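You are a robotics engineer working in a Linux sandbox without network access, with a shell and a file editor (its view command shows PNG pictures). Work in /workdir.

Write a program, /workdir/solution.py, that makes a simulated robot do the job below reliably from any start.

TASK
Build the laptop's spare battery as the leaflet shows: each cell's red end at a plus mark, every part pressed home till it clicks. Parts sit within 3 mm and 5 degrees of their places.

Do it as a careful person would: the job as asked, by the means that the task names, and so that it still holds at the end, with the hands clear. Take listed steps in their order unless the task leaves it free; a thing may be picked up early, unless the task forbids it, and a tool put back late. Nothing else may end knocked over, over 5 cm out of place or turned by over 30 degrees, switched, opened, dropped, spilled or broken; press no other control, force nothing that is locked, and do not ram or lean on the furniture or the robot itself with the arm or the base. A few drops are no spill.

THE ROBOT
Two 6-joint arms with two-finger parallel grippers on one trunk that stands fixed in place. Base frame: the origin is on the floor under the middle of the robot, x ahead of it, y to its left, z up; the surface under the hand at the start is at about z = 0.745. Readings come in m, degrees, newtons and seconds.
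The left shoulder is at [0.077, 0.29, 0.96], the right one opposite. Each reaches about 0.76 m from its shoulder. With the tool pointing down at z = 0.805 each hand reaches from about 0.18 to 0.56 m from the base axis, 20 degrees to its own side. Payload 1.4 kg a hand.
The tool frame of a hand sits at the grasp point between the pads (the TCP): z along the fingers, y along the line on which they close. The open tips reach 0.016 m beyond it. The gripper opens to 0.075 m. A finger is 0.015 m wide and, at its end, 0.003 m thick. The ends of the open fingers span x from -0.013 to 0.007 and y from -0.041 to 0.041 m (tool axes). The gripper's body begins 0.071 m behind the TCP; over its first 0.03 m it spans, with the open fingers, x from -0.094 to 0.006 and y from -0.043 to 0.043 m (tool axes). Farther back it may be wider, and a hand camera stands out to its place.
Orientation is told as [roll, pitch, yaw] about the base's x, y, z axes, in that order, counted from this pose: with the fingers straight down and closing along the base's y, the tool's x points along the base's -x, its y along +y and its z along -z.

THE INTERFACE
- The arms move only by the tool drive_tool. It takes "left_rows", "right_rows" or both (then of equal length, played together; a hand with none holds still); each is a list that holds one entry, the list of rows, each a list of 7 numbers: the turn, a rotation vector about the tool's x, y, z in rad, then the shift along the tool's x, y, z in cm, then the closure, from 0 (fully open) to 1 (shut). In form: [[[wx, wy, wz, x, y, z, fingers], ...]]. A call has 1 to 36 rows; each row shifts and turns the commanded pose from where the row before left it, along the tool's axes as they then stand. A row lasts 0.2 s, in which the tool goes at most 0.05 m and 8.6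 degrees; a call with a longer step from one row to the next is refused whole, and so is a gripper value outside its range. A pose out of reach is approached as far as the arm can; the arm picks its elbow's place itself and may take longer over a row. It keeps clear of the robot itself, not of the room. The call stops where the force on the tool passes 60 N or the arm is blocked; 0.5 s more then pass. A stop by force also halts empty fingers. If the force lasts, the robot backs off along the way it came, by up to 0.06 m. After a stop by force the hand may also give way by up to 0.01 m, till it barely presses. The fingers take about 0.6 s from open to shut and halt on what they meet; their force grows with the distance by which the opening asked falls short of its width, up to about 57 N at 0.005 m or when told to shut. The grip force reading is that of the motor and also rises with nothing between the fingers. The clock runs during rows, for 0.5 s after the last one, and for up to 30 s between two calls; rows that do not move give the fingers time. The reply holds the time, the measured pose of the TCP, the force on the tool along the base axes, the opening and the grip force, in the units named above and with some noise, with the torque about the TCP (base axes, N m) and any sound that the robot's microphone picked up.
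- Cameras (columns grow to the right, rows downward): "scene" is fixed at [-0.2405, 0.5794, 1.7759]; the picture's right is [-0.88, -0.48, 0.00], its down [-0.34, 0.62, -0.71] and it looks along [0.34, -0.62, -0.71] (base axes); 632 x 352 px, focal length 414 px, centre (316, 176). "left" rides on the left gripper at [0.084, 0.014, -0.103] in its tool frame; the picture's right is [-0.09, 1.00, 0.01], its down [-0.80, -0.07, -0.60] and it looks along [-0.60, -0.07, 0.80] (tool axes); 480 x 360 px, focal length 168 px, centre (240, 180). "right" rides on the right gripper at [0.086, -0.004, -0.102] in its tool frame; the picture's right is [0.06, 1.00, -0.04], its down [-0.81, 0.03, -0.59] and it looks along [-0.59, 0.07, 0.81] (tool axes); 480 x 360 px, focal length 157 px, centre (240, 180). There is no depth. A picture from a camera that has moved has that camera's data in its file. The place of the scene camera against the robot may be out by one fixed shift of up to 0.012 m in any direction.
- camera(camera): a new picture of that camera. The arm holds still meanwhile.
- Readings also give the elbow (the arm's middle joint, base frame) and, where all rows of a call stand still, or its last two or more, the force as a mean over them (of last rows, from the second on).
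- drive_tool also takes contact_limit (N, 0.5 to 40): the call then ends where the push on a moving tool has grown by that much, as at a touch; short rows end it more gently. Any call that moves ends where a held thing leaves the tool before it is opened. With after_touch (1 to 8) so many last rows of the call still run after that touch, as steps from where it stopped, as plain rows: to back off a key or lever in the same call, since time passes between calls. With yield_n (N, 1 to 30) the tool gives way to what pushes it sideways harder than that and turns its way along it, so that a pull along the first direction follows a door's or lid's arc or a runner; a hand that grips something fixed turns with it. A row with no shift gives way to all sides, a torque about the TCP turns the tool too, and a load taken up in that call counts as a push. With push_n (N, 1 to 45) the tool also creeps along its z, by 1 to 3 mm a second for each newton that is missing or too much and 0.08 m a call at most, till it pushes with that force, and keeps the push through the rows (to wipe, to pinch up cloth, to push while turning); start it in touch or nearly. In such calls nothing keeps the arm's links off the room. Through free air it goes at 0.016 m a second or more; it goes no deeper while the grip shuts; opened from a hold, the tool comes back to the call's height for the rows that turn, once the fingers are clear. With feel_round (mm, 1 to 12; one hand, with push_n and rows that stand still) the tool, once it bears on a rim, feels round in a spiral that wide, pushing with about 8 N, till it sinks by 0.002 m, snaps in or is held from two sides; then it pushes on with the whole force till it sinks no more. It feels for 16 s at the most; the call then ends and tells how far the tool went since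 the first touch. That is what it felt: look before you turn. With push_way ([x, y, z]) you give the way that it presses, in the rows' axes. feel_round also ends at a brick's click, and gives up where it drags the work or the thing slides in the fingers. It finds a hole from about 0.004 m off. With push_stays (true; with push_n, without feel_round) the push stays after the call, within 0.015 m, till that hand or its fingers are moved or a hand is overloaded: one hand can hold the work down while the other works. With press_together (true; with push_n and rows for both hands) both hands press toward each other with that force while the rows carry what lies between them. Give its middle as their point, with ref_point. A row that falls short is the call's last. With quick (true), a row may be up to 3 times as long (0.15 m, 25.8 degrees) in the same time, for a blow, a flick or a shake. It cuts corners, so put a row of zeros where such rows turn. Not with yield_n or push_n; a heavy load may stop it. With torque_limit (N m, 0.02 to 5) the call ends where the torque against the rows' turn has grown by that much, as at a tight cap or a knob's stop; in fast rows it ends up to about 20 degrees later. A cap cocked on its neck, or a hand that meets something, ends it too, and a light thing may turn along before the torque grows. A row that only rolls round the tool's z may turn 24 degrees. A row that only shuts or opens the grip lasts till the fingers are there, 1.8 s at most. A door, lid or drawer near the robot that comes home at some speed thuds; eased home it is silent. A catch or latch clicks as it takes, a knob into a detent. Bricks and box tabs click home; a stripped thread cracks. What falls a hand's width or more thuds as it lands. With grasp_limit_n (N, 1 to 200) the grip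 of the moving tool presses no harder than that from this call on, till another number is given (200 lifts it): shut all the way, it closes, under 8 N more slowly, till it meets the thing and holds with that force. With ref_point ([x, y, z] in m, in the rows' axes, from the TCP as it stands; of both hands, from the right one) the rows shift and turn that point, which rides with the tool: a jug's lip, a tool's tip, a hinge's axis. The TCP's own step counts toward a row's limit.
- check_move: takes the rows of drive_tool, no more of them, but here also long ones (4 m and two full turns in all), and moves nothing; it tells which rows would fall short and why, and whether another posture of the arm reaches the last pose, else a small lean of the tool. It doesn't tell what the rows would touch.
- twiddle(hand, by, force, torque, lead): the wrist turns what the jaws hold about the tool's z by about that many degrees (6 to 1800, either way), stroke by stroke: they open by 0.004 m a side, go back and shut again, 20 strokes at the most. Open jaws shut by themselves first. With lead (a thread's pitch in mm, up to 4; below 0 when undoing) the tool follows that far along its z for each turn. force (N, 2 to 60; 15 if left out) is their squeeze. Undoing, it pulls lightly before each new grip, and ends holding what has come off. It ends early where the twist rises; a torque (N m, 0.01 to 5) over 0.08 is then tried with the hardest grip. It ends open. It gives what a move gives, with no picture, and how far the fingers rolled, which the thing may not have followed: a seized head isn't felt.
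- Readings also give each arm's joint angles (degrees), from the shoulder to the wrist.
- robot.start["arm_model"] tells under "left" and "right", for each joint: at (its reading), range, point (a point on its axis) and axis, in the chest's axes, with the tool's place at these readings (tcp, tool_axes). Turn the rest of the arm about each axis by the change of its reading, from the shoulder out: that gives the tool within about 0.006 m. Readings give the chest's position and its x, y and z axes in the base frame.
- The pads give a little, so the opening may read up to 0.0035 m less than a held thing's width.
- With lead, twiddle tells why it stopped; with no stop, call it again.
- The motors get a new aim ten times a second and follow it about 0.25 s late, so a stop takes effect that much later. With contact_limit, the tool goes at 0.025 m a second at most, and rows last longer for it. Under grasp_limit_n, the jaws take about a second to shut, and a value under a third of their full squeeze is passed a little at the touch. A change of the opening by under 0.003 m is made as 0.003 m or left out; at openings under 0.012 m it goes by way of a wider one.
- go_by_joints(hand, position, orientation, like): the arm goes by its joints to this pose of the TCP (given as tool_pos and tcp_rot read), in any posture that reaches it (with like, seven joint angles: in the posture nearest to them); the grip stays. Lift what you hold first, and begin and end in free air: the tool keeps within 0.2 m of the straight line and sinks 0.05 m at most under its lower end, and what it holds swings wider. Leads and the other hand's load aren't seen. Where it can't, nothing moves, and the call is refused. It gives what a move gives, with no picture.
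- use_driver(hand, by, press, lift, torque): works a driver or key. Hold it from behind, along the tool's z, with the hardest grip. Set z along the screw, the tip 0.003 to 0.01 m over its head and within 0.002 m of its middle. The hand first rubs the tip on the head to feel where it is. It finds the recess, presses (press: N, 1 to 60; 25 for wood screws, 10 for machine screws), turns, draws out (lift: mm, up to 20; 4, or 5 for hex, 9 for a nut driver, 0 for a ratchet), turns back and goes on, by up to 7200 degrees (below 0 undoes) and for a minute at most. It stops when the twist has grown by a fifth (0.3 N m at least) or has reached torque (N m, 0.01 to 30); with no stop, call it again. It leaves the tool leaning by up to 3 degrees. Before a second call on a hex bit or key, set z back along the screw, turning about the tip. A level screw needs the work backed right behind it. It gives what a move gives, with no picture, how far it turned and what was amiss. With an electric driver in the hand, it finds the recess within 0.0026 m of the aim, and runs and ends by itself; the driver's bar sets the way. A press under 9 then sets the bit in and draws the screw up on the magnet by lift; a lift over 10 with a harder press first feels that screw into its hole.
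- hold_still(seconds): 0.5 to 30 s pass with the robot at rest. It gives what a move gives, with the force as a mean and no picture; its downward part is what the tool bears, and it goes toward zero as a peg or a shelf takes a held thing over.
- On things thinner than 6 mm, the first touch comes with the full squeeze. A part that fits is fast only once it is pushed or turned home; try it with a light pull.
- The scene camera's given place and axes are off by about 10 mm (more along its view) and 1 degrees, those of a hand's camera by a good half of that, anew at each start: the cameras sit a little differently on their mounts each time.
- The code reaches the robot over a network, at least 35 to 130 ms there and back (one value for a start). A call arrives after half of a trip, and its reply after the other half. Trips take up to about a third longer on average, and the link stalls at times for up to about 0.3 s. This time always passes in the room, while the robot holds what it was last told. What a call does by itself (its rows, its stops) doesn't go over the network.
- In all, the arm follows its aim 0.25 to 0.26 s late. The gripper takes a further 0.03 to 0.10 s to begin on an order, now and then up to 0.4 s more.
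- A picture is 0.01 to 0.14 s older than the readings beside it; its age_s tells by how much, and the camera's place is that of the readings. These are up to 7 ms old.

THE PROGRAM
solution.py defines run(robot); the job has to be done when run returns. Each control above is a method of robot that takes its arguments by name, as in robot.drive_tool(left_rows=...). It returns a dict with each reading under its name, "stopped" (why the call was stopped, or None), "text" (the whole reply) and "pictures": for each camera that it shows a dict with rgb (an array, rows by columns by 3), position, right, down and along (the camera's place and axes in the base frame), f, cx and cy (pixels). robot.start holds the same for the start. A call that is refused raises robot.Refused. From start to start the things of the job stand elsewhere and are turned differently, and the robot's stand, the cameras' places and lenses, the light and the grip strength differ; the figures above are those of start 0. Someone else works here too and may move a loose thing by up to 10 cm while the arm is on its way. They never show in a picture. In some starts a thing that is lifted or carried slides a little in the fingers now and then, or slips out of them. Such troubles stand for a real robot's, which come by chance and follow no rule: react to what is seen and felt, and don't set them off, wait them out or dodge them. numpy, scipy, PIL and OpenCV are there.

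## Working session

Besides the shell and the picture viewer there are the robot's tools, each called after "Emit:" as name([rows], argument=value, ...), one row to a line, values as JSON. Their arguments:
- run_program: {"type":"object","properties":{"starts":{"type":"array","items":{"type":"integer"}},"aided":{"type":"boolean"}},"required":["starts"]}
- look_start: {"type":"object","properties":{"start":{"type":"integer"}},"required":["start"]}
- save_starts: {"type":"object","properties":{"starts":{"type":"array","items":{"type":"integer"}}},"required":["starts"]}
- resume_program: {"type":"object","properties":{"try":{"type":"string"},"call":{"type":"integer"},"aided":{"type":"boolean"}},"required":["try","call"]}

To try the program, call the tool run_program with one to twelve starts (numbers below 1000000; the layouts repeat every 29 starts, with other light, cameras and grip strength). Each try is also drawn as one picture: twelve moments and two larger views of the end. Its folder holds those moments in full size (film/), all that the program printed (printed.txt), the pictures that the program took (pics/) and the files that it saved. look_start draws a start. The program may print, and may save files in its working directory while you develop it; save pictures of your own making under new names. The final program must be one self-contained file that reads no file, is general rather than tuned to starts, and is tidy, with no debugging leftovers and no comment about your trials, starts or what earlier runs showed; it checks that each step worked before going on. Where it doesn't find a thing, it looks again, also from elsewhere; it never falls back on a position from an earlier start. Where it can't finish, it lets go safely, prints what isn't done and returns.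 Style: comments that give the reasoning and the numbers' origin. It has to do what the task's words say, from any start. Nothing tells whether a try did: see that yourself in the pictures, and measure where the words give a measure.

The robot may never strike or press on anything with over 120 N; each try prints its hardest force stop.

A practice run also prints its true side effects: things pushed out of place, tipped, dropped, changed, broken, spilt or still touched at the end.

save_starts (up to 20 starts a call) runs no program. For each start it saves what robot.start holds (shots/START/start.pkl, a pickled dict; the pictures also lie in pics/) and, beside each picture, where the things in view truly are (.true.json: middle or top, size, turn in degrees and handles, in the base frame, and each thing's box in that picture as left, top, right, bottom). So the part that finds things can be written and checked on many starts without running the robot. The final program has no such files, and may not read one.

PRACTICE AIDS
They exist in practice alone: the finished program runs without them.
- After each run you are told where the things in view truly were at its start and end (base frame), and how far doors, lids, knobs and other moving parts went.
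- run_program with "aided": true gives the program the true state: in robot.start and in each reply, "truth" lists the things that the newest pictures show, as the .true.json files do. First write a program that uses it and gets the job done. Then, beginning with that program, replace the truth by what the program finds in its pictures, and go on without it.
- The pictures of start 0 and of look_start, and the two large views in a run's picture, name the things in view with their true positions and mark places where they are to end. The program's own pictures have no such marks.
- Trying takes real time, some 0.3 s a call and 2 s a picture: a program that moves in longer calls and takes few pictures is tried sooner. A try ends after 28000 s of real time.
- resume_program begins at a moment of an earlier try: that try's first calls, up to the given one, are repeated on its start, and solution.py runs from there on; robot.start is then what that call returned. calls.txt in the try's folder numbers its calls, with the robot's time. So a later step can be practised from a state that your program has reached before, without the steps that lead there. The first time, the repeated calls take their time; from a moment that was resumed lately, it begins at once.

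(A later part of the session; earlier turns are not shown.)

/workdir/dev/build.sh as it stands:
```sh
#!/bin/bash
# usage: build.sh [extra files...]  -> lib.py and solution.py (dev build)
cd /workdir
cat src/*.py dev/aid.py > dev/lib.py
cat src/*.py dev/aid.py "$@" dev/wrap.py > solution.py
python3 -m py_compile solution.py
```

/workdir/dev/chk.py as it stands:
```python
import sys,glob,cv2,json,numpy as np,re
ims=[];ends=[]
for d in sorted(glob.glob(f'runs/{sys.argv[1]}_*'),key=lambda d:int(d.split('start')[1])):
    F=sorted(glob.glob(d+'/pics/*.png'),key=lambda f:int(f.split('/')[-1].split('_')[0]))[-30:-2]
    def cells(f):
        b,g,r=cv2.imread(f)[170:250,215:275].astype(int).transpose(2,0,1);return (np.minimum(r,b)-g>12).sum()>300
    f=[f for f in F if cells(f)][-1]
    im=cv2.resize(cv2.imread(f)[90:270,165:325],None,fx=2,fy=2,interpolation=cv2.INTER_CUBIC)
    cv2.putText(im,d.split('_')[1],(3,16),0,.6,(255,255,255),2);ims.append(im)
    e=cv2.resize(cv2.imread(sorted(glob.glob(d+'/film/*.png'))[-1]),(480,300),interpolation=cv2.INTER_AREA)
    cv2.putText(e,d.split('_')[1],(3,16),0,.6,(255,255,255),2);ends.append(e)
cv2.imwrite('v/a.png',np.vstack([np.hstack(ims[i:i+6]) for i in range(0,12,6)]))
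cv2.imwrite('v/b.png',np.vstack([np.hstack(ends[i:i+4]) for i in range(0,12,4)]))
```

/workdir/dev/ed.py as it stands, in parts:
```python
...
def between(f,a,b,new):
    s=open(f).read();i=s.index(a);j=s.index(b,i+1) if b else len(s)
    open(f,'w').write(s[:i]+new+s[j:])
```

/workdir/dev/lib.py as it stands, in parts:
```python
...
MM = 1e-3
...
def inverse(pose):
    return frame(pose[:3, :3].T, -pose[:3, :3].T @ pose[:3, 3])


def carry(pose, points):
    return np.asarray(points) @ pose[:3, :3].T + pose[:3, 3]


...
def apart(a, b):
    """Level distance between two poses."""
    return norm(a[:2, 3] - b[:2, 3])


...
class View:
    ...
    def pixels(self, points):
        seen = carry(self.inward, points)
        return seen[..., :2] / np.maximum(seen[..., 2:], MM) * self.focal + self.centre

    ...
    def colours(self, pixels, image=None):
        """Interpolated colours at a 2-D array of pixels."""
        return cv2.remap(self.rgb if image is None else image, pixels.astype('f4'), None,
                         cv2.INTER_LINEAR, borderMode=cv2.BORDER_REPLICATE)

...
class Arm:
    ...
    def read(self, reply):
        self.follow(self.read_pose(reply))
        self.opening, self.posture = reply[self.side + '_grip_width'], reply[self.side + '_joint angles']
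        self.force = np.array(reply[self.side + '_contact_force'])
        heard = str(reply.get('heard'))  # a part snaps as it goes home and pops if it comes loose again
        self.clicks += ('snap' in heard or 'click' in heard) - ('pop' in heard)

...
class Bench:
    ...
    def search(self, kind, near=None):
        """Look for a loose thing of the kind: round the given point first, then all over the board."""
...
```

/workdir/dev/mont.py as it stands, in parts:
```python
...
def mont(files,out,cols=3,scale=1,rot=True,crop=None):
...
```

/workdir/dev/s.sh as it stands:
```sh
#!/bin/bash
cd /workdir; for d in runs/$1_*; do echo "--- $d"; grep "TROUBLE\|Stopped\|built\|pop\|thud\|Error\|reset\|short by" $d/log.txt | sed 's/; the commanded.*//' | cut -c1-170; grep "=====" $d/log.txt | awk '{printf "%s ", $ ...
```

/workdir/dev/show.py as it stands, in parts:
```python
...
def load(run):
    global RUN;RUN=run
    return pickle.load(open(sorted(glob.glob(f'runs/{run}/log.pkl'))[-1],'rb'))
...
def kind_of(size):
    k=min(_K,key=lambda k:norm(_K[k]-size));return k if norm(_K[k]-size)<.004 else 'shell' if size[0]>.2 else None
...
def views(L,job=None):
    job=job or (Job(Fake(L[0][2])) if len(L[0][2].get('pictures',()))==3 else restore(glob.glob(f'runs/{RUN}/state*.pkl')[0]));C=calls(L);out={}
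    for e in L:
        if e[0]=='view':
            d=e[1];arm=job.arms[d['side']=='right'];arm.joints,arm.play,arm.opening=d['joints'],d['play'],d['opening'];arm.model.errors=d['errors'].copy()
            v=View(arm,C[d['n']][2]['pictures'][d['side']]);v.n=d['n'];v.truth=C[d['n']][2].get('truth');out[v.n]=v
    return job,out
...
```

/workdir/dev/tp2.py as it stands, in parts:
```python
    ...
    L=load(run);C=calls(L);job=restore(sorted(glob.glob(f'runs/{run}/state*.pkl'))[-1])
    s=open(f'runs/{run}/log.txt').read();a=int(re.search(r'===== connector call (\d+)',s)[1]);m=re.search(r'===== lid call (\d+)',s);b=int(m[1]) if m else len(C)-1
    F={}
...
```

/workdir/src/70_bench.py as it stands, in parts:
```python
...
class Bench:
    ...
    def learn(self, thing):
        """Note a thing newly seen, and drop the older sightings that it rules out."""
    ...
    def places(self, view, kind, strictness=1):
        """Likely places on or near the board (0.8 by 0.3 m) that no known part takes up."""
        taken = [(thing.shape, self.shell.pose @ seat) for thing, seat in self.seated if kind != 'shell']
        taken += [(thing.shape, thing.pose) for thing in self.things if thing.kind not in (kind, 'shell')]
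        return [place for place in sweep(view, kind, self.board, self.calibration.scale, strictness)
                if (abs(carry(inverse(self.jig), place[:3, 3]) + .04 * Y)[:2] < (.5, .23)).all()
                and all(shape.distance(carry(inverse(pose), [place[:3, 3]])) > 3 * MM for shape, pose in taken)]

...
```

View /workdir/v/a.png

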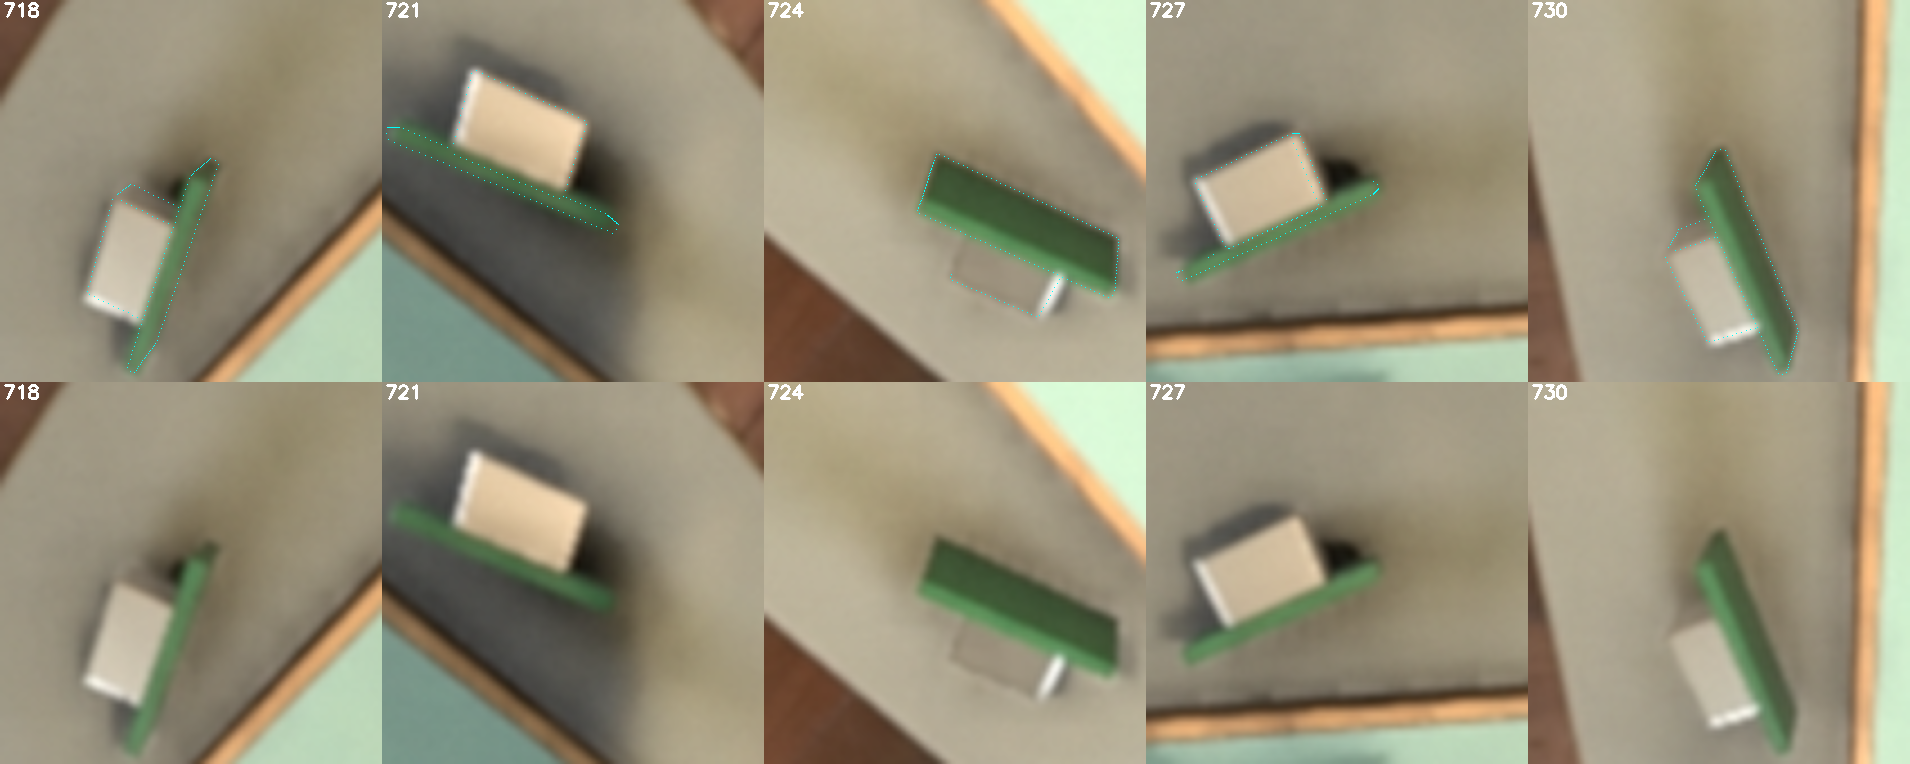

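```bash
cd /workdir && python3 - <<'E'
from dev.ed import *
between('src/70_bench.py',"            if best < .6 * count:\n","        return False\n\n    def lookouts","""            # Wood grain and the shell's ribs earn up to 1 in each view, but they don't plainly have the part's
            # colour.  The guard board has, but seen edge-on it earns only 0.55.
            plain |= any(apart(other, ranked[0].pose) < 25 * MM
                         for other in self.places(view, kind, 3 if kind == 'connector' else 1))
            if count > 1 and best > max((.55 if plain else 1.1) * count + .35, second + max(.35, 1.1 / count)):
                self.learn(ranked[0])
                return True
            if best < (.5 if plain or count < 3 else 1) * count:
                break
""")
E
dev/build.sh; python3 dev/chk.py 060; sed -n '/def identify/,/def lookouts/p' src/70_bench.py
```

```text
    def identify(self, arm, kind, place):
        """Look closely at a small part from side after side, till one pose explains the pictures best."""
        sample, plain = Thing(kind, self.shape_of(kind), place), False
        for count, yaw in enumerate((20, -70, 110, -25, 65), 1):
            view = self.look_at(arm, place[:3, 3], .165, yaw)
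            if self.touches_shell([place[:3, 3]], 25):
                self.watch(view, self.shell, (.3, .3, 1), (2.5, 2.5, .7))
            if count == 1:
                near = [other for other in self.places(view, kind) if apart(other, place) < 25 * MM]
                spot = np.r_[np.mean([other[:2, 3] for other in near[:2] or [place]], 0), self.board]
                ray = spot - view.camera[:3, 3]
                poses = [sample.resting(up, spot + ray / ray[2] * level * MM, angle * DEG)
                         for up, level, angle in itertools.product(UPS[kind], self.levels(spot), range(0, 360, 30))]
                merits = {Thing(kind, sample.shape, pose, doubt(pose, (2, 2, 10), (6, 6, 5))): 0 for pose in poses}
            for rival in merits:
                fit = self.match(view, rival, rival.cov + doubt(rival.pose, .5, 1.5))
                rival.pose, rival.cov = fit.pose, fit.cov
                sunk = -rival.shape.distance(carry(inverse(fit.pose) @ self.shell.pose, self.shell.shape.points))
                merits[rival] += (fit.share + fit.marks) * (sunk < 3.5 * MM)  # no wall can run through it
            ranked = []
            for rival in sorted(merits, key=merits.get, reverse=True):
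                if all(norm(step_between(rival.pose, other.pose)[:3]) > 20 * DEG for other in ranked):
                    ranked.append(rival)
            if count > 1:  # a single view can mislead, as when a face in shade is darker than the board
                merits = {rival: merits[rival] for rival in ranked[:12]}
            # Which way round it is about its own upright matters only once it has been stood up.
            upright = ranked[0].pose[:3, 2]
            rivals = [rival for rival in ranked[1:12] if upright[2] > .8 or rival.pose[:3, 2] @ upright < .9]
            best, second = merits[ranked[0]], max(map(merits.get, rivals), default=0)
            note(' identify', view.n, kind, np.array([merits[r] for r in ranked[:4]]) * 10, ranked[0].pose[2, :3], ranked[0].pose[:3, 3] / MM, plain)
            # Wood grain and the shell's ribs earn up to 1 in each view, but they don't plainly have the part's
            # colour.  The guard board has, but seen edge-on it earns only 0.55.
            plain |= any(apart(other, ranked[0].pose) < 25 * MM
                         for other in self.places(view, kind, 3 if kind == 'connector' else 1))
            if count > 1 and best > max((.55 if plain else 1.1) * count + .35, second + max(.35, 1.1 / count)):
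                self.learn(ranked[0])
                return True
            if best < (.5 if plain or count < 3 else 1) * count:
                break
        return False

    def lookouts(self, side):
```

Emit:
run_program(starts=[215,216,217,218,219,220,221,222,223,224,225,226])

```text
start 215: the program ran to its end; ended at 1021 s after 734 calls; force stops 0; side effects: none; picture: runs/061_start215/film.png
truly, at the start (base frame, m): battery cell middle [0.296, 0.416, 0.772], turned -138.0 degrees; battery cell middle [0.364, 0.441, 0.772], turned -49.0 degrees; battery cell middle [0.501, 0.422, 0.772], turned 73.0 degrees; battery cell middle [0.264, 0.351, 0.772], turned -164.0 degrees; battery cell middle [0.337, 0.246, 0.772], turned 138.0 degrees; battery cell middle [0.462, 0.285, 0.775], turned -173.0 degrees; guard board middle [0.324, -0.239, 0.77], turned 153.0 degrees; battery connector middle [0.567, -0.197, 0.77], turned -80.0 degrees; battery lid middle [0.553, -0.128, 0.772], turned -167.0 degrees; teal battery work board middle [0.416, 0.085, 0.76], turned -84.0 degrees; battery shell middle [0.455, 0.089, 0.771], turned -84.0 degrees
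truly, at the end (base frame, m): battery cell middle [0.441, 0.107, 0.774], turned -84.0 degrees; battery cell middle [0.464, 0.109, 0.774], turned -84.0 degrees; battery cell middle [0.459, 0.173, 0.774], turned -85.0 degrees; battery cell middle [0.447, 0.044, 0.774], turned -85.0 degrees; battery cell middle [0.47, 0.046, 0.774], turned -85.0 degrees; battery cell middle [0.436, 0.171, 0.774], turned -84.0 degrees; battery lid middle [0.454, 0.091, 0.777], turned -85.0 degrees

start 216: the program ran to its end; ended at 1081 s after 745 calls; force stops 0; side effects: none; picture: runs/061_start216/film.png
truly, at the start (base frame, m): battery cell middle [0.256, 0.264, 0.756], turned -154.0 degrees; battery cell middle [0.381, 0.297, 0.756], turned 48.0 degrees; battery cell middle [0.476, 0.173, 0.756], turned -148.0 degrees; battery cell middle [0.238, 0.132, 0.756], turned 134.0 degrees; battery cell middle [0.357, 0.144, 0.756], turned -97.0 degrees; battery cell middle [0.414, 0.083, 0.756], turned 64.0 degrees; guard board middle [0.336, -0.295, 0.754], turned -14.0 degrees; battery connector middle [0.179, -0.374, 0.754], turned 66.0 degrees; battery lid middle [0.456, -0.335, 0.756], turned -138.0 degrees; battery shell middle [0.383, -0.078, 0.756], turned -97.0 degrees; teal battery work board middle [0.346, -0.074, 0.744], turned -97.0 degrees; battery leaflet middle [0.698, -0.01, 0.869], turned -109.0 degrees
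truly, at the end (base frame, m): battery cell middle [0.365, -0.125, 0.76], turned -96.0 degrees; battery cell middle [0.398, -0.061, 0.759], turned -97.0 degrees; battery cell middle [0.381, 0.009, 0.76], turned -97.0 degrees; battery cell middle [0.373, -0.058, 0.76], turned -97.0 degrees; battery cell middle [0.406, 0.006, 0.759], turned -97.0 degrees; battery cell middle [0.39, -0.128, 0.759], turned -97.0 degrees; guard board middle [0.372, -0.171, 0.761], turned -97.0 degrees; battery connector middle [0.37, -0.189, 0.76], turned -97.0 degrees; battery lid middle [0.383, -0.078, 0.763], turned -97.0 degrees

start 217: the program ran to its end; ended at 992 s after 682 calls; force stops 0; side effects: none; picture: runs/061_start217/film.png
truly, at the start (base frame, m): battery cell middle [0.377, 0.263, 0.774], turned 6.0 degrees; battery cell middle [0.368, 0.192, 0.774], turned -98.0 degrees; battery cell middle [0.534, 0.191, 0.774], turned 75.0 degrees; battery cell middle [0.326, 0.101, 0.774], turned 85.0 degrees; battery cell middle [0.359, 0.102, 0.774], turned 88.0 degrees; battery cell middle [0.501, 0.073, 0.774], turned -157.0 degrees; guard board middle [0.312, -0.448, 0.772], turned 72.0 degrees; battery connector middle [0.234, -0.34, 0.772], turned 14.0 degrees; battery lid middle [0.422, -0.417, 0.774], turned 53.0 degrees; battery shell middle [0.413, -0.131, 0.774], turned -95.0 degrees; teal battery work board middle [0.376, -0.127, 0.762], turned -95.0 degrees; water bottle middle [0.028, 0.6, 0.966], turned -40.0 degrees; lid middle [0.028, 0.6, 1.07], turned -40.0 degrees; battery leaflet middle [0.717, -0.185, 0.887], turned -97.0 degrees
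truly, at the end (base frame, m): battery cell middle [0.403, -0.108, 0.777], turned -95.0 degrees; battery cell middle [0.409, -0.041, 0.777], turned -95.0 degrees; battery cell middle [0.433, -0.044, 0.777], turned -95.0 degrees; battery cell middle [0.427, -0.11, 0.777], turned -95.0 degrees; battery cell middle [0.422, -0.176, 0.777], turned -95.0 degrees; battery lid middle [0.414, -0.127, 0.78], turned -95.0 degrees; water bottle middle [0.028, 0.6, 0.966], turned -40.0 degrees; lid middle [0.028, 0.6, 1.07], turned -40.0 degrees; battery shell middle [0.414, -0.127, 0.774], turned -95.0 degrees; teal battery work board middle [0.376, -0.127, 0.762], turned -95.0 degrees

start 218: the program ran to its end; ended at 1073 s after 772 calls; force stops 0; side effects: none; picture: runs/061_start218/film.png
truly, at the start (base frame, m): battery cell middle [0.442, 0.407, 0.763], turned 178.0 degrees; battery cell middle [0.515, 0.359, 0.763], turned -95.0 degrees; battery cell middle [0.632, 0.292, 0.763], turned 63.0 degrees; battery cell middle [0.392, 0.3, 0.763], turned 22.0 degrees; battery cell middle [0.507, 0.271, 0.763], turned -95.0 degrees; battery cell middle [0.6, 0.213, 0.763], turned -28.0 degrees; guard board middle [0.34, -0.241, 0.762], turned -22.0 degrees; battery connector middle [0.497, -0.196, 0.762], turned 84.0 degrees; battery lid middle [0.493, -0.303, 0.764], turned 165.0 degrees; teal battery work board middle [0.5, 0.049, 0.751], turned -95.0 degrees; battery shell middle [0.54, 0.047, 0.765], turned -95.0 degrees
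truly, at the end (base frame, m): battery connector middle [0.53, -0.061, 0.767], turned -95.0 degrees; battery lid middle [0.541, 0.053, 0.772], turned -96.0 degrees

start 219: the program ran to its end; ended at 1094 s after 755 calls; force stops 0; side effects: none; picture: runs/061_start219/film.png
truly, at the start (base frame, m): battery cell middle [0.234, 0.241, 0.76], turned -126.0 degrees; battery cell middle [0.347, 0.247, 0.76], turned 87.0 degrees; battery cell middle [0.429, 0.29, 0.76], turned 119.0 degrees; battery cell middle [0.238, 0.125, 0.76], turned -86.0 degrees; battery cell middle [0.343, 0.157, 0.76], turned 87.0 degrees; battery cell middle [0.409, 0.087, 0.76], turned 169.0 degrees; guard board middle [0.311, -0.259, 0.759], turned 99.0 degrees; battery connector middle [0.217, -0.277, 0.758], turned 59.0 degrees; battery lid middle [0.43, -0.375, 0.76], turned -145.0 degrees; battery shell middle [0.384, -0.068, 0.76], turned -93.0 degrees; teal battery work board middle [0.346, -0.066, 0.748], turned -93.0 degrees; battery leaflet middle [0.693, 0.021, 0.874], turned -114.0 degrees
truly, at the end (base frame, m): battery cell middle [0.37, -0.108, 0.763], turned -93.0 degrees; battery connector middle [0.378, -0.17, 0.763], turned -93.0 degrees; battery lid middle [0.384, -0.062, 0.766], turned -93.0 degrees; lid middle [-0.107, 0.64, 1.056], turned -60.0 degrees

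start 220: the program ran to its end; ended at 1164 s after 806 calls; force stops 0; side effects: none; picture: runs/061_start220/film.png
truly, at the start (base frame, m): battery cell middle [0.26, 0.271, 0.774], turned 48.0 degrees; battery cell middle [0.383, 0.25, 0.774], turned -85.0 degrees; battery cell middle [0.49, 0.3, 0.774], turned 82.0 degrees; battery cell middle [0.268, 0.211, 0.774], turned -6.0 degrees; battery cell middle [0.39, 0.162, 0.774], turned -85.0 degrees; battery cell middle [0.478, 0.217, 0.774], turned 168.0 degrees; guard board middle [0.308, -0.296, 0.772], turned 76.0 degrees; battery connector middle [0.343, -0.264, 0.772], turned -163.0 degrees; battery lid middle [0.536, -0.262, 0.774], turned 69.0 degrees; teal battery work board middle [0.421, -0.057, 0.761], turned -85.0 degrees; battery shell middle [0.458, -0.051, 0.777], turned -85.0 degrees
truly, at the end (base frame, m): battery cell middle [0.448, -0.101, 0.781], turned -86.0 degrees; battery lid middle [0.457, -0.05, 0.784], turned -86.0 degrees

start 221: the program ran to its end; ended at 1086 s after 770 calls; force stops 0; side effects: none; picture: runs/061_start221/film.png
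truly, at the start (base frame, m): battery cell middle [0.261, 0.347, 0.764], turned -124.0 degrees; battery cell middle [0.345, 0.409, 0.764], turned 45.0 degrees; battery cell middle [0.467, 0.406, 0.764], turned 123.0 degrees; battery cell middle [0.314, 0.196, 0.764], turned 13.0 degrees; battery cell middle [0.377, 0.262, 0.764], turned -85.0 degrees; battery cell middle [0.472, 0.351, 0.764], turned 169.0 degrees; guard board middle [0.323, -0.157, 0.762], turned -2.0 degrees; battery connector middle [0.381, -0.347, 0.762], turned 61.0 degrees; battery lid middle [0.405, -0.234, 0.764], turned 24.0 degrees; teal battery work board middle [0.411, 0.043, 0.752], turned -85.0 degrees; battery shell middle [0.449, 0.046, 0.764], turned -85.0 degrees
truly, at the end (base frame, m): battery connector middle [0.46, -0.06, 0.767], turned -85.0 degrees; battery lid middle [0.45, 0.049, 0.77], turned -85.0 degrees

start 222: the program ran to its end; ended at 1056 s after 729 calls; force stops 0; side effects: none; picture: runs/061_start222/film.png
truly, at the start (base frame, m): battery cell middle [0.245, 0.306, 0.76], turned 64.0 degrees; battery cell middle [0.352, 0.299, 0.76], turned -92.0 degrees; battery cell middle [0.457, 0.252, 0.76], turned 15.0 degrees; battery cell middle [0.254, 0.182, 0.76], turned 105.0 degrees; battery cell middle [0.349, 0.209, 0.76], turned -92.0 degrees; battery cell middle [0.478, 0.176, 0.76], turned 2.0 degrees; guard board middle [0.36, -0.303, 0.759], turned 129.0 degrees; battery connector middle [0.203, -0.276, 0.759], turned 180.0 degrees; battery lid middle [0.419, -0.277, 0.761], turned -81.0 degrees; battery shell middle [0.392, -0.017, 0.76], turned -92.0 degrees; teal battery work board middle [0.355, -0.015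, 0.748], turned -92.0 degrees; water bottle middle [-0.059, 0.638, 0.952], turned -22.0 degrees; battery leaflet middle [0.711, -0.11, 0.874], turned -77.0 degrees; hinge pack middle [0.534, -0.295, 0.622], turned -52.0 degrees
truly, at the end (base frame, m): battery cell middle [0.381, 0.003, 0.763], turned -93.0 degrees; battery cell middle [0.383, 0.071, 0.763], turned -92.0 degrees; battery cell middle [0.408, 0.07, 0.763], turned -92.0 degrees; battery cell middle [0.379, -0.065, 0.763], turned -91.0 degrees; battery cell middle [0.405, 0.002, 0.763], turned -92.0 degrees; battery cell middle [0.403, -0.066, 0.763], turned -92.0 degrees; guard board middle [0.389, -0.11, 0.765], turned -92.0 degrees; battery connector middle [0.389, -0.129, 0.763], turned -92.0 degrees; battery lid middle [0.393, -0.016, 0.767], turned -92.0 degrees; water bottle middle [-0.059, 0.638, 0.952], turned -22.0 degrees

start 223: the program ran to its end; ended at 1172 s after 814 calls; force stops 0; side effects: none; picture: runs/061_start223/film.png
truly, at the start (base frame, m): battery cell middle [0.327, 0.292, 0.773], turned -2.0 degrees; battery cell middle [0.394, 0.292, 0.773], turned 87.0 degrees; battery cell middle [0.541, 0.251, 0.773], turned -84.0 degrees; battery cell middle [0.328, 0.163, 0.773], turned -56.0 degrees; battery cell middle [0.425, 0.137, 0.773], turned -86.0 degrees; battery cell middle [0.558, 0.168, 0.773], turned -30.0 degrees; guard board middle [0.378, -0.349, 0.771], turned -83.0 degrees; battery connector middle [0.365, -0.462, 0.771], turned -20.0 degrees; battery lid middle [0.566, -0.39, 0.773], turned 145.0 degrees; teal battery work board middle [0.454, -0.078, 0.761], turned -86.0 degrees; battery shell middle [0.492, -0.075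, 0.773], turned -86.0 degrees
truly, at the end (base frame, m): battery cell middle [0.484, -0.124, 0.776], turned -85.0 degrees; battery cell middle [0.479, -0.057, 0.776], turned -85.0 degrees; battery cell middle [0.508, -0.122, 0.776], turned -85.0 degrees; battery cell middle [0.499, 0.011, 0.776], turned -86.0 degrees; battery cell middle [0.503, -0.056, 0.776], turned -86.0 degrees; battery cell middle [0.475, 0.009, 0.776], turned -86.0 degrees; battery lid middle [0.492, -0.075, 0.779], turned -86.0 degrees

start 224: the program ran to its end; ended at 1280 s after 914 calls; force stops 1, the hardest at 76 N; side effects: none; picture: runs/061_start224/film.png
truly, at the start (base frame, m): battery cell middle [0.34, 0.392, 0.773], turned 96.0 degrees; battery cell middle [0.407, 0.424, 0.773], turned 29.0 degrees; battery cell middle [0.561, 0.418, 0.773], turned 31.0 degrees; battery cell middle [0.35, 0.225, 0.773], turned -140.0 degrees; battery cell middle [0.431, 0.275, 0.773], turned -90.0 degrees; battery cell middle [0.542, 0.281, 0.773], turned 149.0 degrees; guard board middle [0.434, -0.128, 0.771], turned -179.0 degrees; battery connector middle [0.446, -0.294, 0.771], turned -118.0 degrees; battery lid middle [0.519, -0.23, 0.773], turned 6.0 degrees
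truly, at the end (base frame, m): battery cell middle [0.472, 0.072, 0.776], turned -90.0 degrees; battery cell middle [0.496, -0.07, 0.779], turned -91.0 degrees; battery cell middle [0.497, 0.001, 0.778], turned -90.0 degrees; battery cell middle [0.471, 0.001, 0.778], turned -91.0 degrees; battery cell middle [0.498, 0.072, 0.776], turned -90.0 degrees; battery cell middle [0.47, -0.069, 0.779], turned -91.0 degrees; guard board middle [0.482, -0.116, 0.782], turned -91.0 degrees; battery lid middle [0.484, -0.018, 0.782], turned -91.0 degrees

start 225: the program ran to its end; ended at 1055 s after 719 calls; force stops 0; side effects: none; picture: runs/061_start225/film.png
truly, at the start (base frame, m): battery cell middle [0.237, 0.304, 0.762], turned 94.0 degrees; battery cell middle [0.293, 0.308, 0.762], turned -86.0 degrees; battery cell middle [0.444, 0.313, 0.762], turned -135.0 degrees; battery cell middle [0.193, 0.274, 0.762], turned 121.0 degrees; battery cell middle [0.253, 0.128, 0.762], turned -44.0 degrees; battery cell middle [0.405, 0.217, 0.762], turned -97.0 degrees; guard board middle [0.314, -0.317, 0.76], turned 19.0 degrees; battery connector middle [0.223, -0.255, 0.76], turned 59.0 degrees; battery lid middle [0.411, -0.257, 0.762], turned 123.0 degrees; battery shell middle [0.364, 0.015, 0.765], turned -86.0 degrees; teal battery work board middle [0.326, 0.009, 0.75], turned -86.0 degrees
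truly, at the end (base frame, m): battery cell middle [0.379, -0.033, 0.766], turned -86.0 degrees; battery cell middle [0.375, 0.035, 0.768], turned -87.0 degrees; battery cell middle [0.351, 0.034, 0.768], turned -86.0 degrees; battery cell middle [0.355, -0.034, 0.767], turned -86.0 degrees; battery connector middle [0.371, -0.097, 0.765], turned -87.0 degrees; battery lid middle [0.364, 0.016, 0.771], turned -86.0 degrees

start 226: the program ran to its end; ended at 1092 s after 731 calls; force stops 0; side effects: none; picture: runs/061_start226/film.png
truly, at the start (base frame, m): battery cell middle [0.317, 0.174, 0.766], turned -3.0 degrees; battery cell middle [0.387, 0.232, 0.766], turned 90.0 degrees; battery cell middle [0.502, 0.275, 0.766], turned 118.0 degrees; battery cell middle [0.278, 0.128, 0.766], turned 21.0 degrees; battery cell middle [0.367, 0.083, 0.766], turned 144.0 degrees; battery cell middle [0.476, 0.124, 0.766], turned 37.0 degrees; guard board middle [0.325, -0.38, 0.765], turned 44.0 degrees; battery connector middle [0.301, -0.322, 0.764], turned 13.0 degrees; battery lid middle [0.494, -0.402, 0.766], turned -54.0 degrees; teal battery work board middle [0.402, -0.083, 0.754], turned -90.0 degrees; battery shell middle [0.44, -0.083, 0.766], turned -90.0 degrees; hinge pack middle [0.581, -0.344, 0.629], turned -99.0 degrees; battery leaflet middle [0.751, 0.044, 0.88], turned -71.0 degrees
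truly, at the end (base frame, m): battery cell middle [0.45, -0.121, 0.769], turned -90.0 degrees; battery cell middle [0.427, 0.007, 0.769], turned -89.0 degrees; battery cell middle [0.427, -0.057, 0.769], turned -90.0 degrees; battery cell middle [0.427, -0.121, 0.769], turned -89.0 degrees; battery cell middle [0.45, -0.057, 0.769], turned -89.0 degrees; battery cell middle [0.45, 0.007, 0.769], turned -89.0 degrees; battery lid middle [0.438, -0.074, 0.772], turned -90.0 degrees; water bottle middle [-0.059, 0.567, 0.959], turned 32.0 degrees
```

```bash
cd /workdir; dev/s.sh 061; grep -c identify runs/061*/log.txt
```

```text
--- runs/061_start215
TROUBLE 322 the cell is not where it was
The battery is built: every part has clicked home.
102 169 232 319 387 449 515 574 679 
--- runs/061_start216
The battery is built: every part has clicked home.
95 159 225 295 392 453 550 592 697 
--- runs/061_start217
The battery is built: every part has clicked home.
78 152 218 284 353 421 483 530 634 
--- runs/061_start218
TROUBLE 408 the cell is not where it was
The battery is built: every part has clicked home.
77 148 209 274 337 402 494 599 688 
--- runs/061_start219
  reset False [ 0.3  0.7 -0.3]
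TROUBLE 97 stopped in row 1 (left hand): the held thing left the tool
TROUBLE 534 the guard board is not where it was
The battery is built: every part has clicked home.
80 166 239 304 369 436 528 593 706 
--- runs/061_start220
The battery is built: every part has clicked home.
70 161 247 342 410 499 593 645 753 
--- runs/061_start221
  reset False [-0.1 -0.1 -0.4]
TROUBLE 288 stopped in row 6 (left hand): the held thing left the tool
The battery is built: every part has clicked home.
70 143 208 276 356 454 551 599 683 
--- runs/061_start222
  reset False [-0.3  0.5  0.1]
TROUBLE 97 stopped in row 6 (left hand): the held thing left the tool
The battery is built: every part has clicked home.
75 166 230 301 365 428 518 590 677 
--- runs/061_start223
The battery is built: every part has clicked home.
89 174 278 379 464 537 631 679 761 
--- runs/061_start224
  reset False [-2.2 -2.1  0.3]
The battery is built: every part has clicked home.
88 185 266 360 446 562 657 720 834 
--- runs/061_start225
The battery is built: every part has clicked home.
73 137 199 261 321 417 503 551 668 
--- runs/061_start226
The battery is built: every part has clicked home.
85 152 220 279 345 432 526 570 678 
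runs/061_start215/log.txt:8
runs/061_start216/log.txt:7
runs/061_start217/log.txt:8
runs/061_start218/log.txt:6
runs/061_start219/log.txt:8
runs/061_start220/log.txt:6
runs/061_start221/log.txt:6
runs/061_start222/log.txt:6
runs/061_start223/log.txt:7
runs/061_start224/log.txt:7
runs/061_start225/log.txt:6
runs/061_start226/log.txt:6
```

```bash
cd /workdir && grep -n "stopped\|reset\|back\|=====" runs/061_start224/log.txt | cut -c1-220; grep "census.*shell" runs/061_start224/log.txt | sort -k4 -n | tail -1; grep -B25 -A12 "reset" runs/061_start224/log.txt | cut -c1-170; grep "watch.*shell" runs/061_start224/log.txt | cut -c1-100
```

```text
209:===== cell call 88 t 0
242:===== cell call 185 t 0
273:===== cell call 266 t 0
304:===== cell call 360 t 0
335:===== cell call 446 t 0
372:===== cell call 562 t 0
403:===== guard board call 657 t 0
427:   [712] ['heard: snap', 'stopped in row 6 (right hand): the force on the tool passed its limit at 76 N (the readings are from after the stop); the commanded pose is now the measured one']
428:  reset False [-2.2 -2.1  0.3]
430:===== connector call 720 t 0
468:===== lid call 834 t 0
 census 3 shell 0.87 0.77 [480.  -23.5 776.7]
===== guard board call 657 t 0
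PLAN guard board 1.94 8.11 right [ 0. -1.  0.] -11.65 0 False
 watch 660 guard board 0.95 0.71 [0.  0.5 0.2 0.6 0.6 0.3]
 watch 663 guard board 0.93 0.73 [ 0.1  0.2 -0.1  0.3 -0.1 -0.2]
  z 9.58
 grip 19.4 19.95 [ 0.2  0.2  0.   0.3 -0.8 -1. ]
 held 670 0.83 0.89 0.88 0 [ 0.2  1.7  0.2  0.1 -0.1 -0.3]
 held 673 0.78 0.83 0.82 0 [ 0.1 -0.7  0.2  0.2  0.   0. ]
 watch 673 shell 0.76 0.5 [ 0.   0.   0.   0.3  0.1 -0.3]
 held 676 0.79 0.84 0.82 0 [ 0.  -0.4  0.1  0.1  0.   0.1]
 watch 676 shell 0.69 0.55 [ 0.   0.   0.   0.  -0.1 -0.2]
  over [-1. -1.  0.] [  4.6 -12.1   0.1   2.2   0.8  11.4] 
  dip 5.43 [1.4 4.1 6.7] [2.  0.5 1.9] 
  drawn [-3.2 -3.   5.6] [ 1.  -1.2 -0.8] 
  low [-4.2 -2.8  3.2] [ 2.4 -1.7  4.5] 
  level [ 0.2 -0.1 -0.1 -3.9 -2.6 -0.5] [-0.1  0.1  5.9] 
  push 12 [ 0.7 -0.1 11.5] 
  push 22 [-0.9 -1.5 22. ] 
  push 32 [ 0.3 -1.4 31.9] 
  push 42 [-0.6 -1.2 40.1] 
  push 12 [-1.2 -1.3 12.4] 
  push 22 [ 0.2 -0.8 20.9] 
  push 32 [ 0.4 -0.5 29. ] 
  push 42 [-1.  -1.4 41. ] 
   [712] ['heard: snap', 'stopped in row 6 (right hand): the force on the tool passed its limit at 76 N (the readings are from after the stop); the commanded pose is now 
  reset False [-2.2 -2.1  0.3]
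 watch 720 shell 0.81 0.87 [-0.4  0.1 -0.1 -1.5 -1.5  0.3]
===== connector call 720 t 0
PLAN connector 1.32 34.12 right [0. 0. 1.] 0.36 0 True
 watch 724 connector 0.69 0.56 [-0.4  0.  -0.1 -0.1 -1.   0.2]
 watch 727 connector 0.62 0.59 [ 0.  -0.1  0.  -0.4 -0.1  0.3]
  z 7.04
 grip 17.0 18.02 [ 0.   0.2  0.2  1.  -0.9  0.6]
 held 734 0.63 0.53 0.71 0 [0.  0.  1.5 0.3 2.6 0. ]
PLAN connector 5.52 20.82 right [ 0. -1.  0.] 33.0 0 True
 watch 755 connector 0.89 0.51 [ 0.7  0.   0.   0.4 -3.8  0.2]
 watch 758 connector 0.87 0.62 [0.1 0.  0.  0.3 0.3 0.1]
  z 7.76
 watch 68 shell 0.91 0.77 [-0.2  0.1 -0.1  0.4 -1.8 -0.1]
 watch 74 shell 0.89 0.57 [-0.1  0.   0.2 -0.9  0.5 -0.3]
 watch 114 shell 0.84 0.71 [ 0.  -0.1 -0.2  0.2  1.5  0.3]
 watch 117 shell 0.84 0.68 [ 0.1 -0.1  0.   0.2 -0.5 -0.1]
 watch 149 shell 0.78 0.77 [ 0.   0.   0.4 -5.8 -0.6 -0.2]
 watch 166 shell 0.73 0.73 [ 0.1  0.   0.1 -0.1  0.3  0.6]
 watch 185 shell 0.72 0.59 [ 0.1 -0.1  0.3 -0.8  0.6  0. ]
 watch 202 shell 0.74 0.81 [-0.1 -0.2  0.2  0.2  0.4 -0.2]
 watch 205 shell 0.78 0.82 [ 0.  -0.1  0.1 -0.1  0.1 -0.2]
 watch 233 shell 0.87 0.81 [ 0.1  0.2 -0.5 -2.9  0.2  0.4]
 watch 248 shell 0.88 0.76 [ 0.1  0.1  0.1 -0.7 -0.1  0.2]
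 watch 266 shell 0.88 0.76 [ 0.1  0.  -0.1 -0.1  0.7  0.1]
 watch 315 shell 0.96 0.79 [ 0.1  0.  -0.1  0.1 -1.  -0.4]
 watch 318 shell 0.92 0.81 [ 0.   0.   0.   0.1 -0.4 -0.4]
 watch 343 shell 0.88 0.81 [ 0.   0.   0.2  6.3 -0.1  0.2]
 watch 360 shell 0.88 0.77 [-0.2  0.   0.1  0.3 -0.4 -0.2]
 watch 378 shell 0.81 0.49 [ 0.   0.   0.1  0.6  0.9 -0.5]
 watch 381 shell 0.78 0.5 [ 0.  -0.1  0.1 -0.1  0.2  0. ]
 watch 411 shell 0.75 0.67 [ 0.  -0.1 -0.1 -3.9  1.6 -0.1]
 watch 429 shell 0.68 0.64 [ 0.   0.1 -0.2 -0.5 -0.8  0.1]
 watch 446 shell 0.73 0.64 [ 0.2 -0.1 -0.2  0.8 -0.9  0.3]
 watch 495 shell 0.81 0.92 [-0.1  0.  -0.4 -1.4 -0.2  0.2]
 watch 498 shell 0.82 0.92 [-0.1  0.   0.   0.   0.2  0.1]
 watch 525 shell 0.69 0.88 [ 0.   0.   0.1 -2.8  0.6  0. ]
 watch 545 shell 0.74 0.88 [ 0.   0.1 -0.3 -0.1 -0.9  0.2]
 watch 562 shell 0.72 0.85 [-0.1  0.  -0.1  0.1  0.2  0.2]
 watch 611 shell 0.91 0.67 [ 0.   0.2  0.2  0.6 -0.7  0.1]
 watch 614 shell 0.9 0.68 [ 0.1  0.1  0.  -0.2 -0.3 -0.2]
 watch 641 shell 0.96 0.59 [ 0.   0.1  0.6  2.5 -0.3  0.5]
 watch 657 shell 0.97 0.74 [ 0.   0.   0.  -0.2 -0.4 -0.1]
 watch 673 shell 0.76 0.5 [ 0.   0.   0.   0.3  0.1 -0.3]
 watch 676 shell 0.69 0.55 [ 0.   0.   0.   0.  -0.1 -0.2]
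 watch 720 shell 0.81 0.87 [-0.4  0.1 -0.1 -1.5 -1.5  0.3]
 watch 801 shell 0.78 0.72 [ 0.  -0.2 -0.1  0.9 -0.1 -0.6]
 watch 804 shell 0.7 0.83 [-0.1  0.   0.  -0.3  0.2  0. ]
 watch 825 shell 0.42 0.78 [-0.1  0.1  0.4 -0.8 -4.2  0. ]
 watch 825 shell 0.56 0.85 [-0.4  3.2  0.2 -4.5 -3.4  2.4]
 watch 834 shell 0.66 0.9 [ 0.  -1.1 -0.8 -4.2  0.  -1.7]
 watch 882 shell 0.84 0.82 [-0.7 -0.7  0.6  1.1  2.4 -0.4]
```

View /workdir/runs/061_start224/film.png

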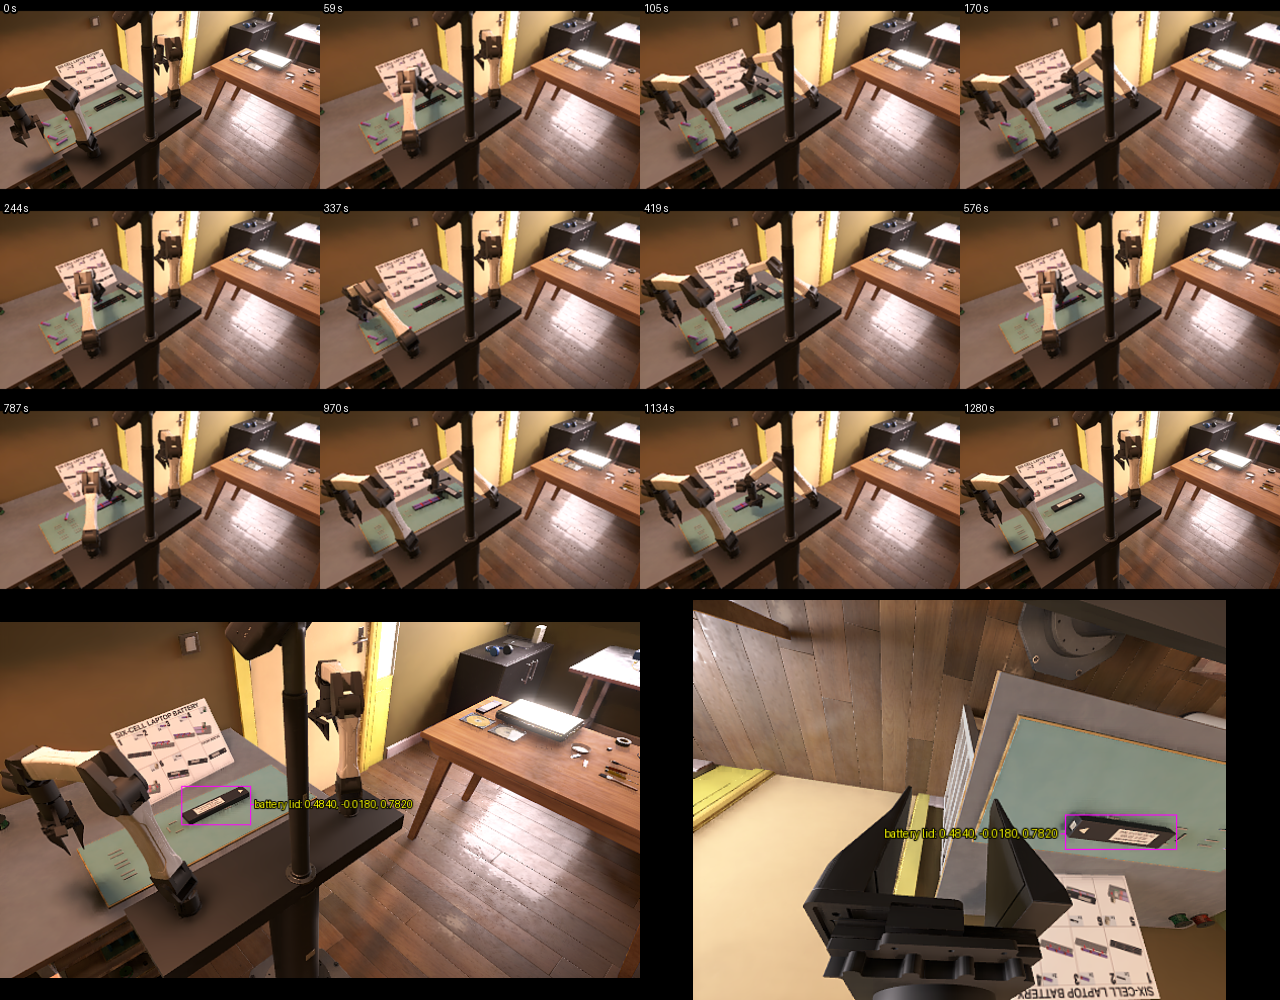

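```bash
cd /workdir && cat > dev/pol.py <<'E'
from dev.show import *
import re
ims=[]
for d in sorted(sum([glob.glob(f'runs/{r}_*') for r in sys.argv[1:]],[])):
    run=d.split('/')[1];L=load(run);job,V=views(L);T=open(d+'/log.txt').read()
    lid=int(re.search(r'===== lid call (\d+)',T)[1])
    def top(n,z):
        f=max((e[1] for e in L if e[0]=='fit' and e[1]['n']==n and kind_of(e[1]['size'])=='shell'),key=lambda f:f['share'])
        v=V[n];p=v.camera@inverse(f['camera'])@f['pose']
        g=np.dstack([*np.meshgrid(np.arange(-135,135,.575),np.arange(32,-32,-.575)),np.full((112,470),z)])*MM*f['scale']
        im=v.colours(v.pixels(carry(p,g)));return (255*np.clip(im/255,0,1)**.75).astype('u1')
    n0=int(re.findall(r' sight (\d+) shell',T)[4]);n1=[int(n) for n in re.findall(r' watch (\d+) shell',T) if int(n)>lid][0]
    im=np.vstack([top(n0,2.4),top(n1,18),np.full((14,470,3),255,'u1')]);im=np.hstack([im,np.full((len(im),10,3),255,'u1')]);cv2.putText(im,run[9:],(3,14),0,.55,(255,255,0),2);ims.append(im)
mont(ims,'v/a.png',4,1,rot=False)
E
python3 -m dev.pol 060 061
```

```text
(no output)
```

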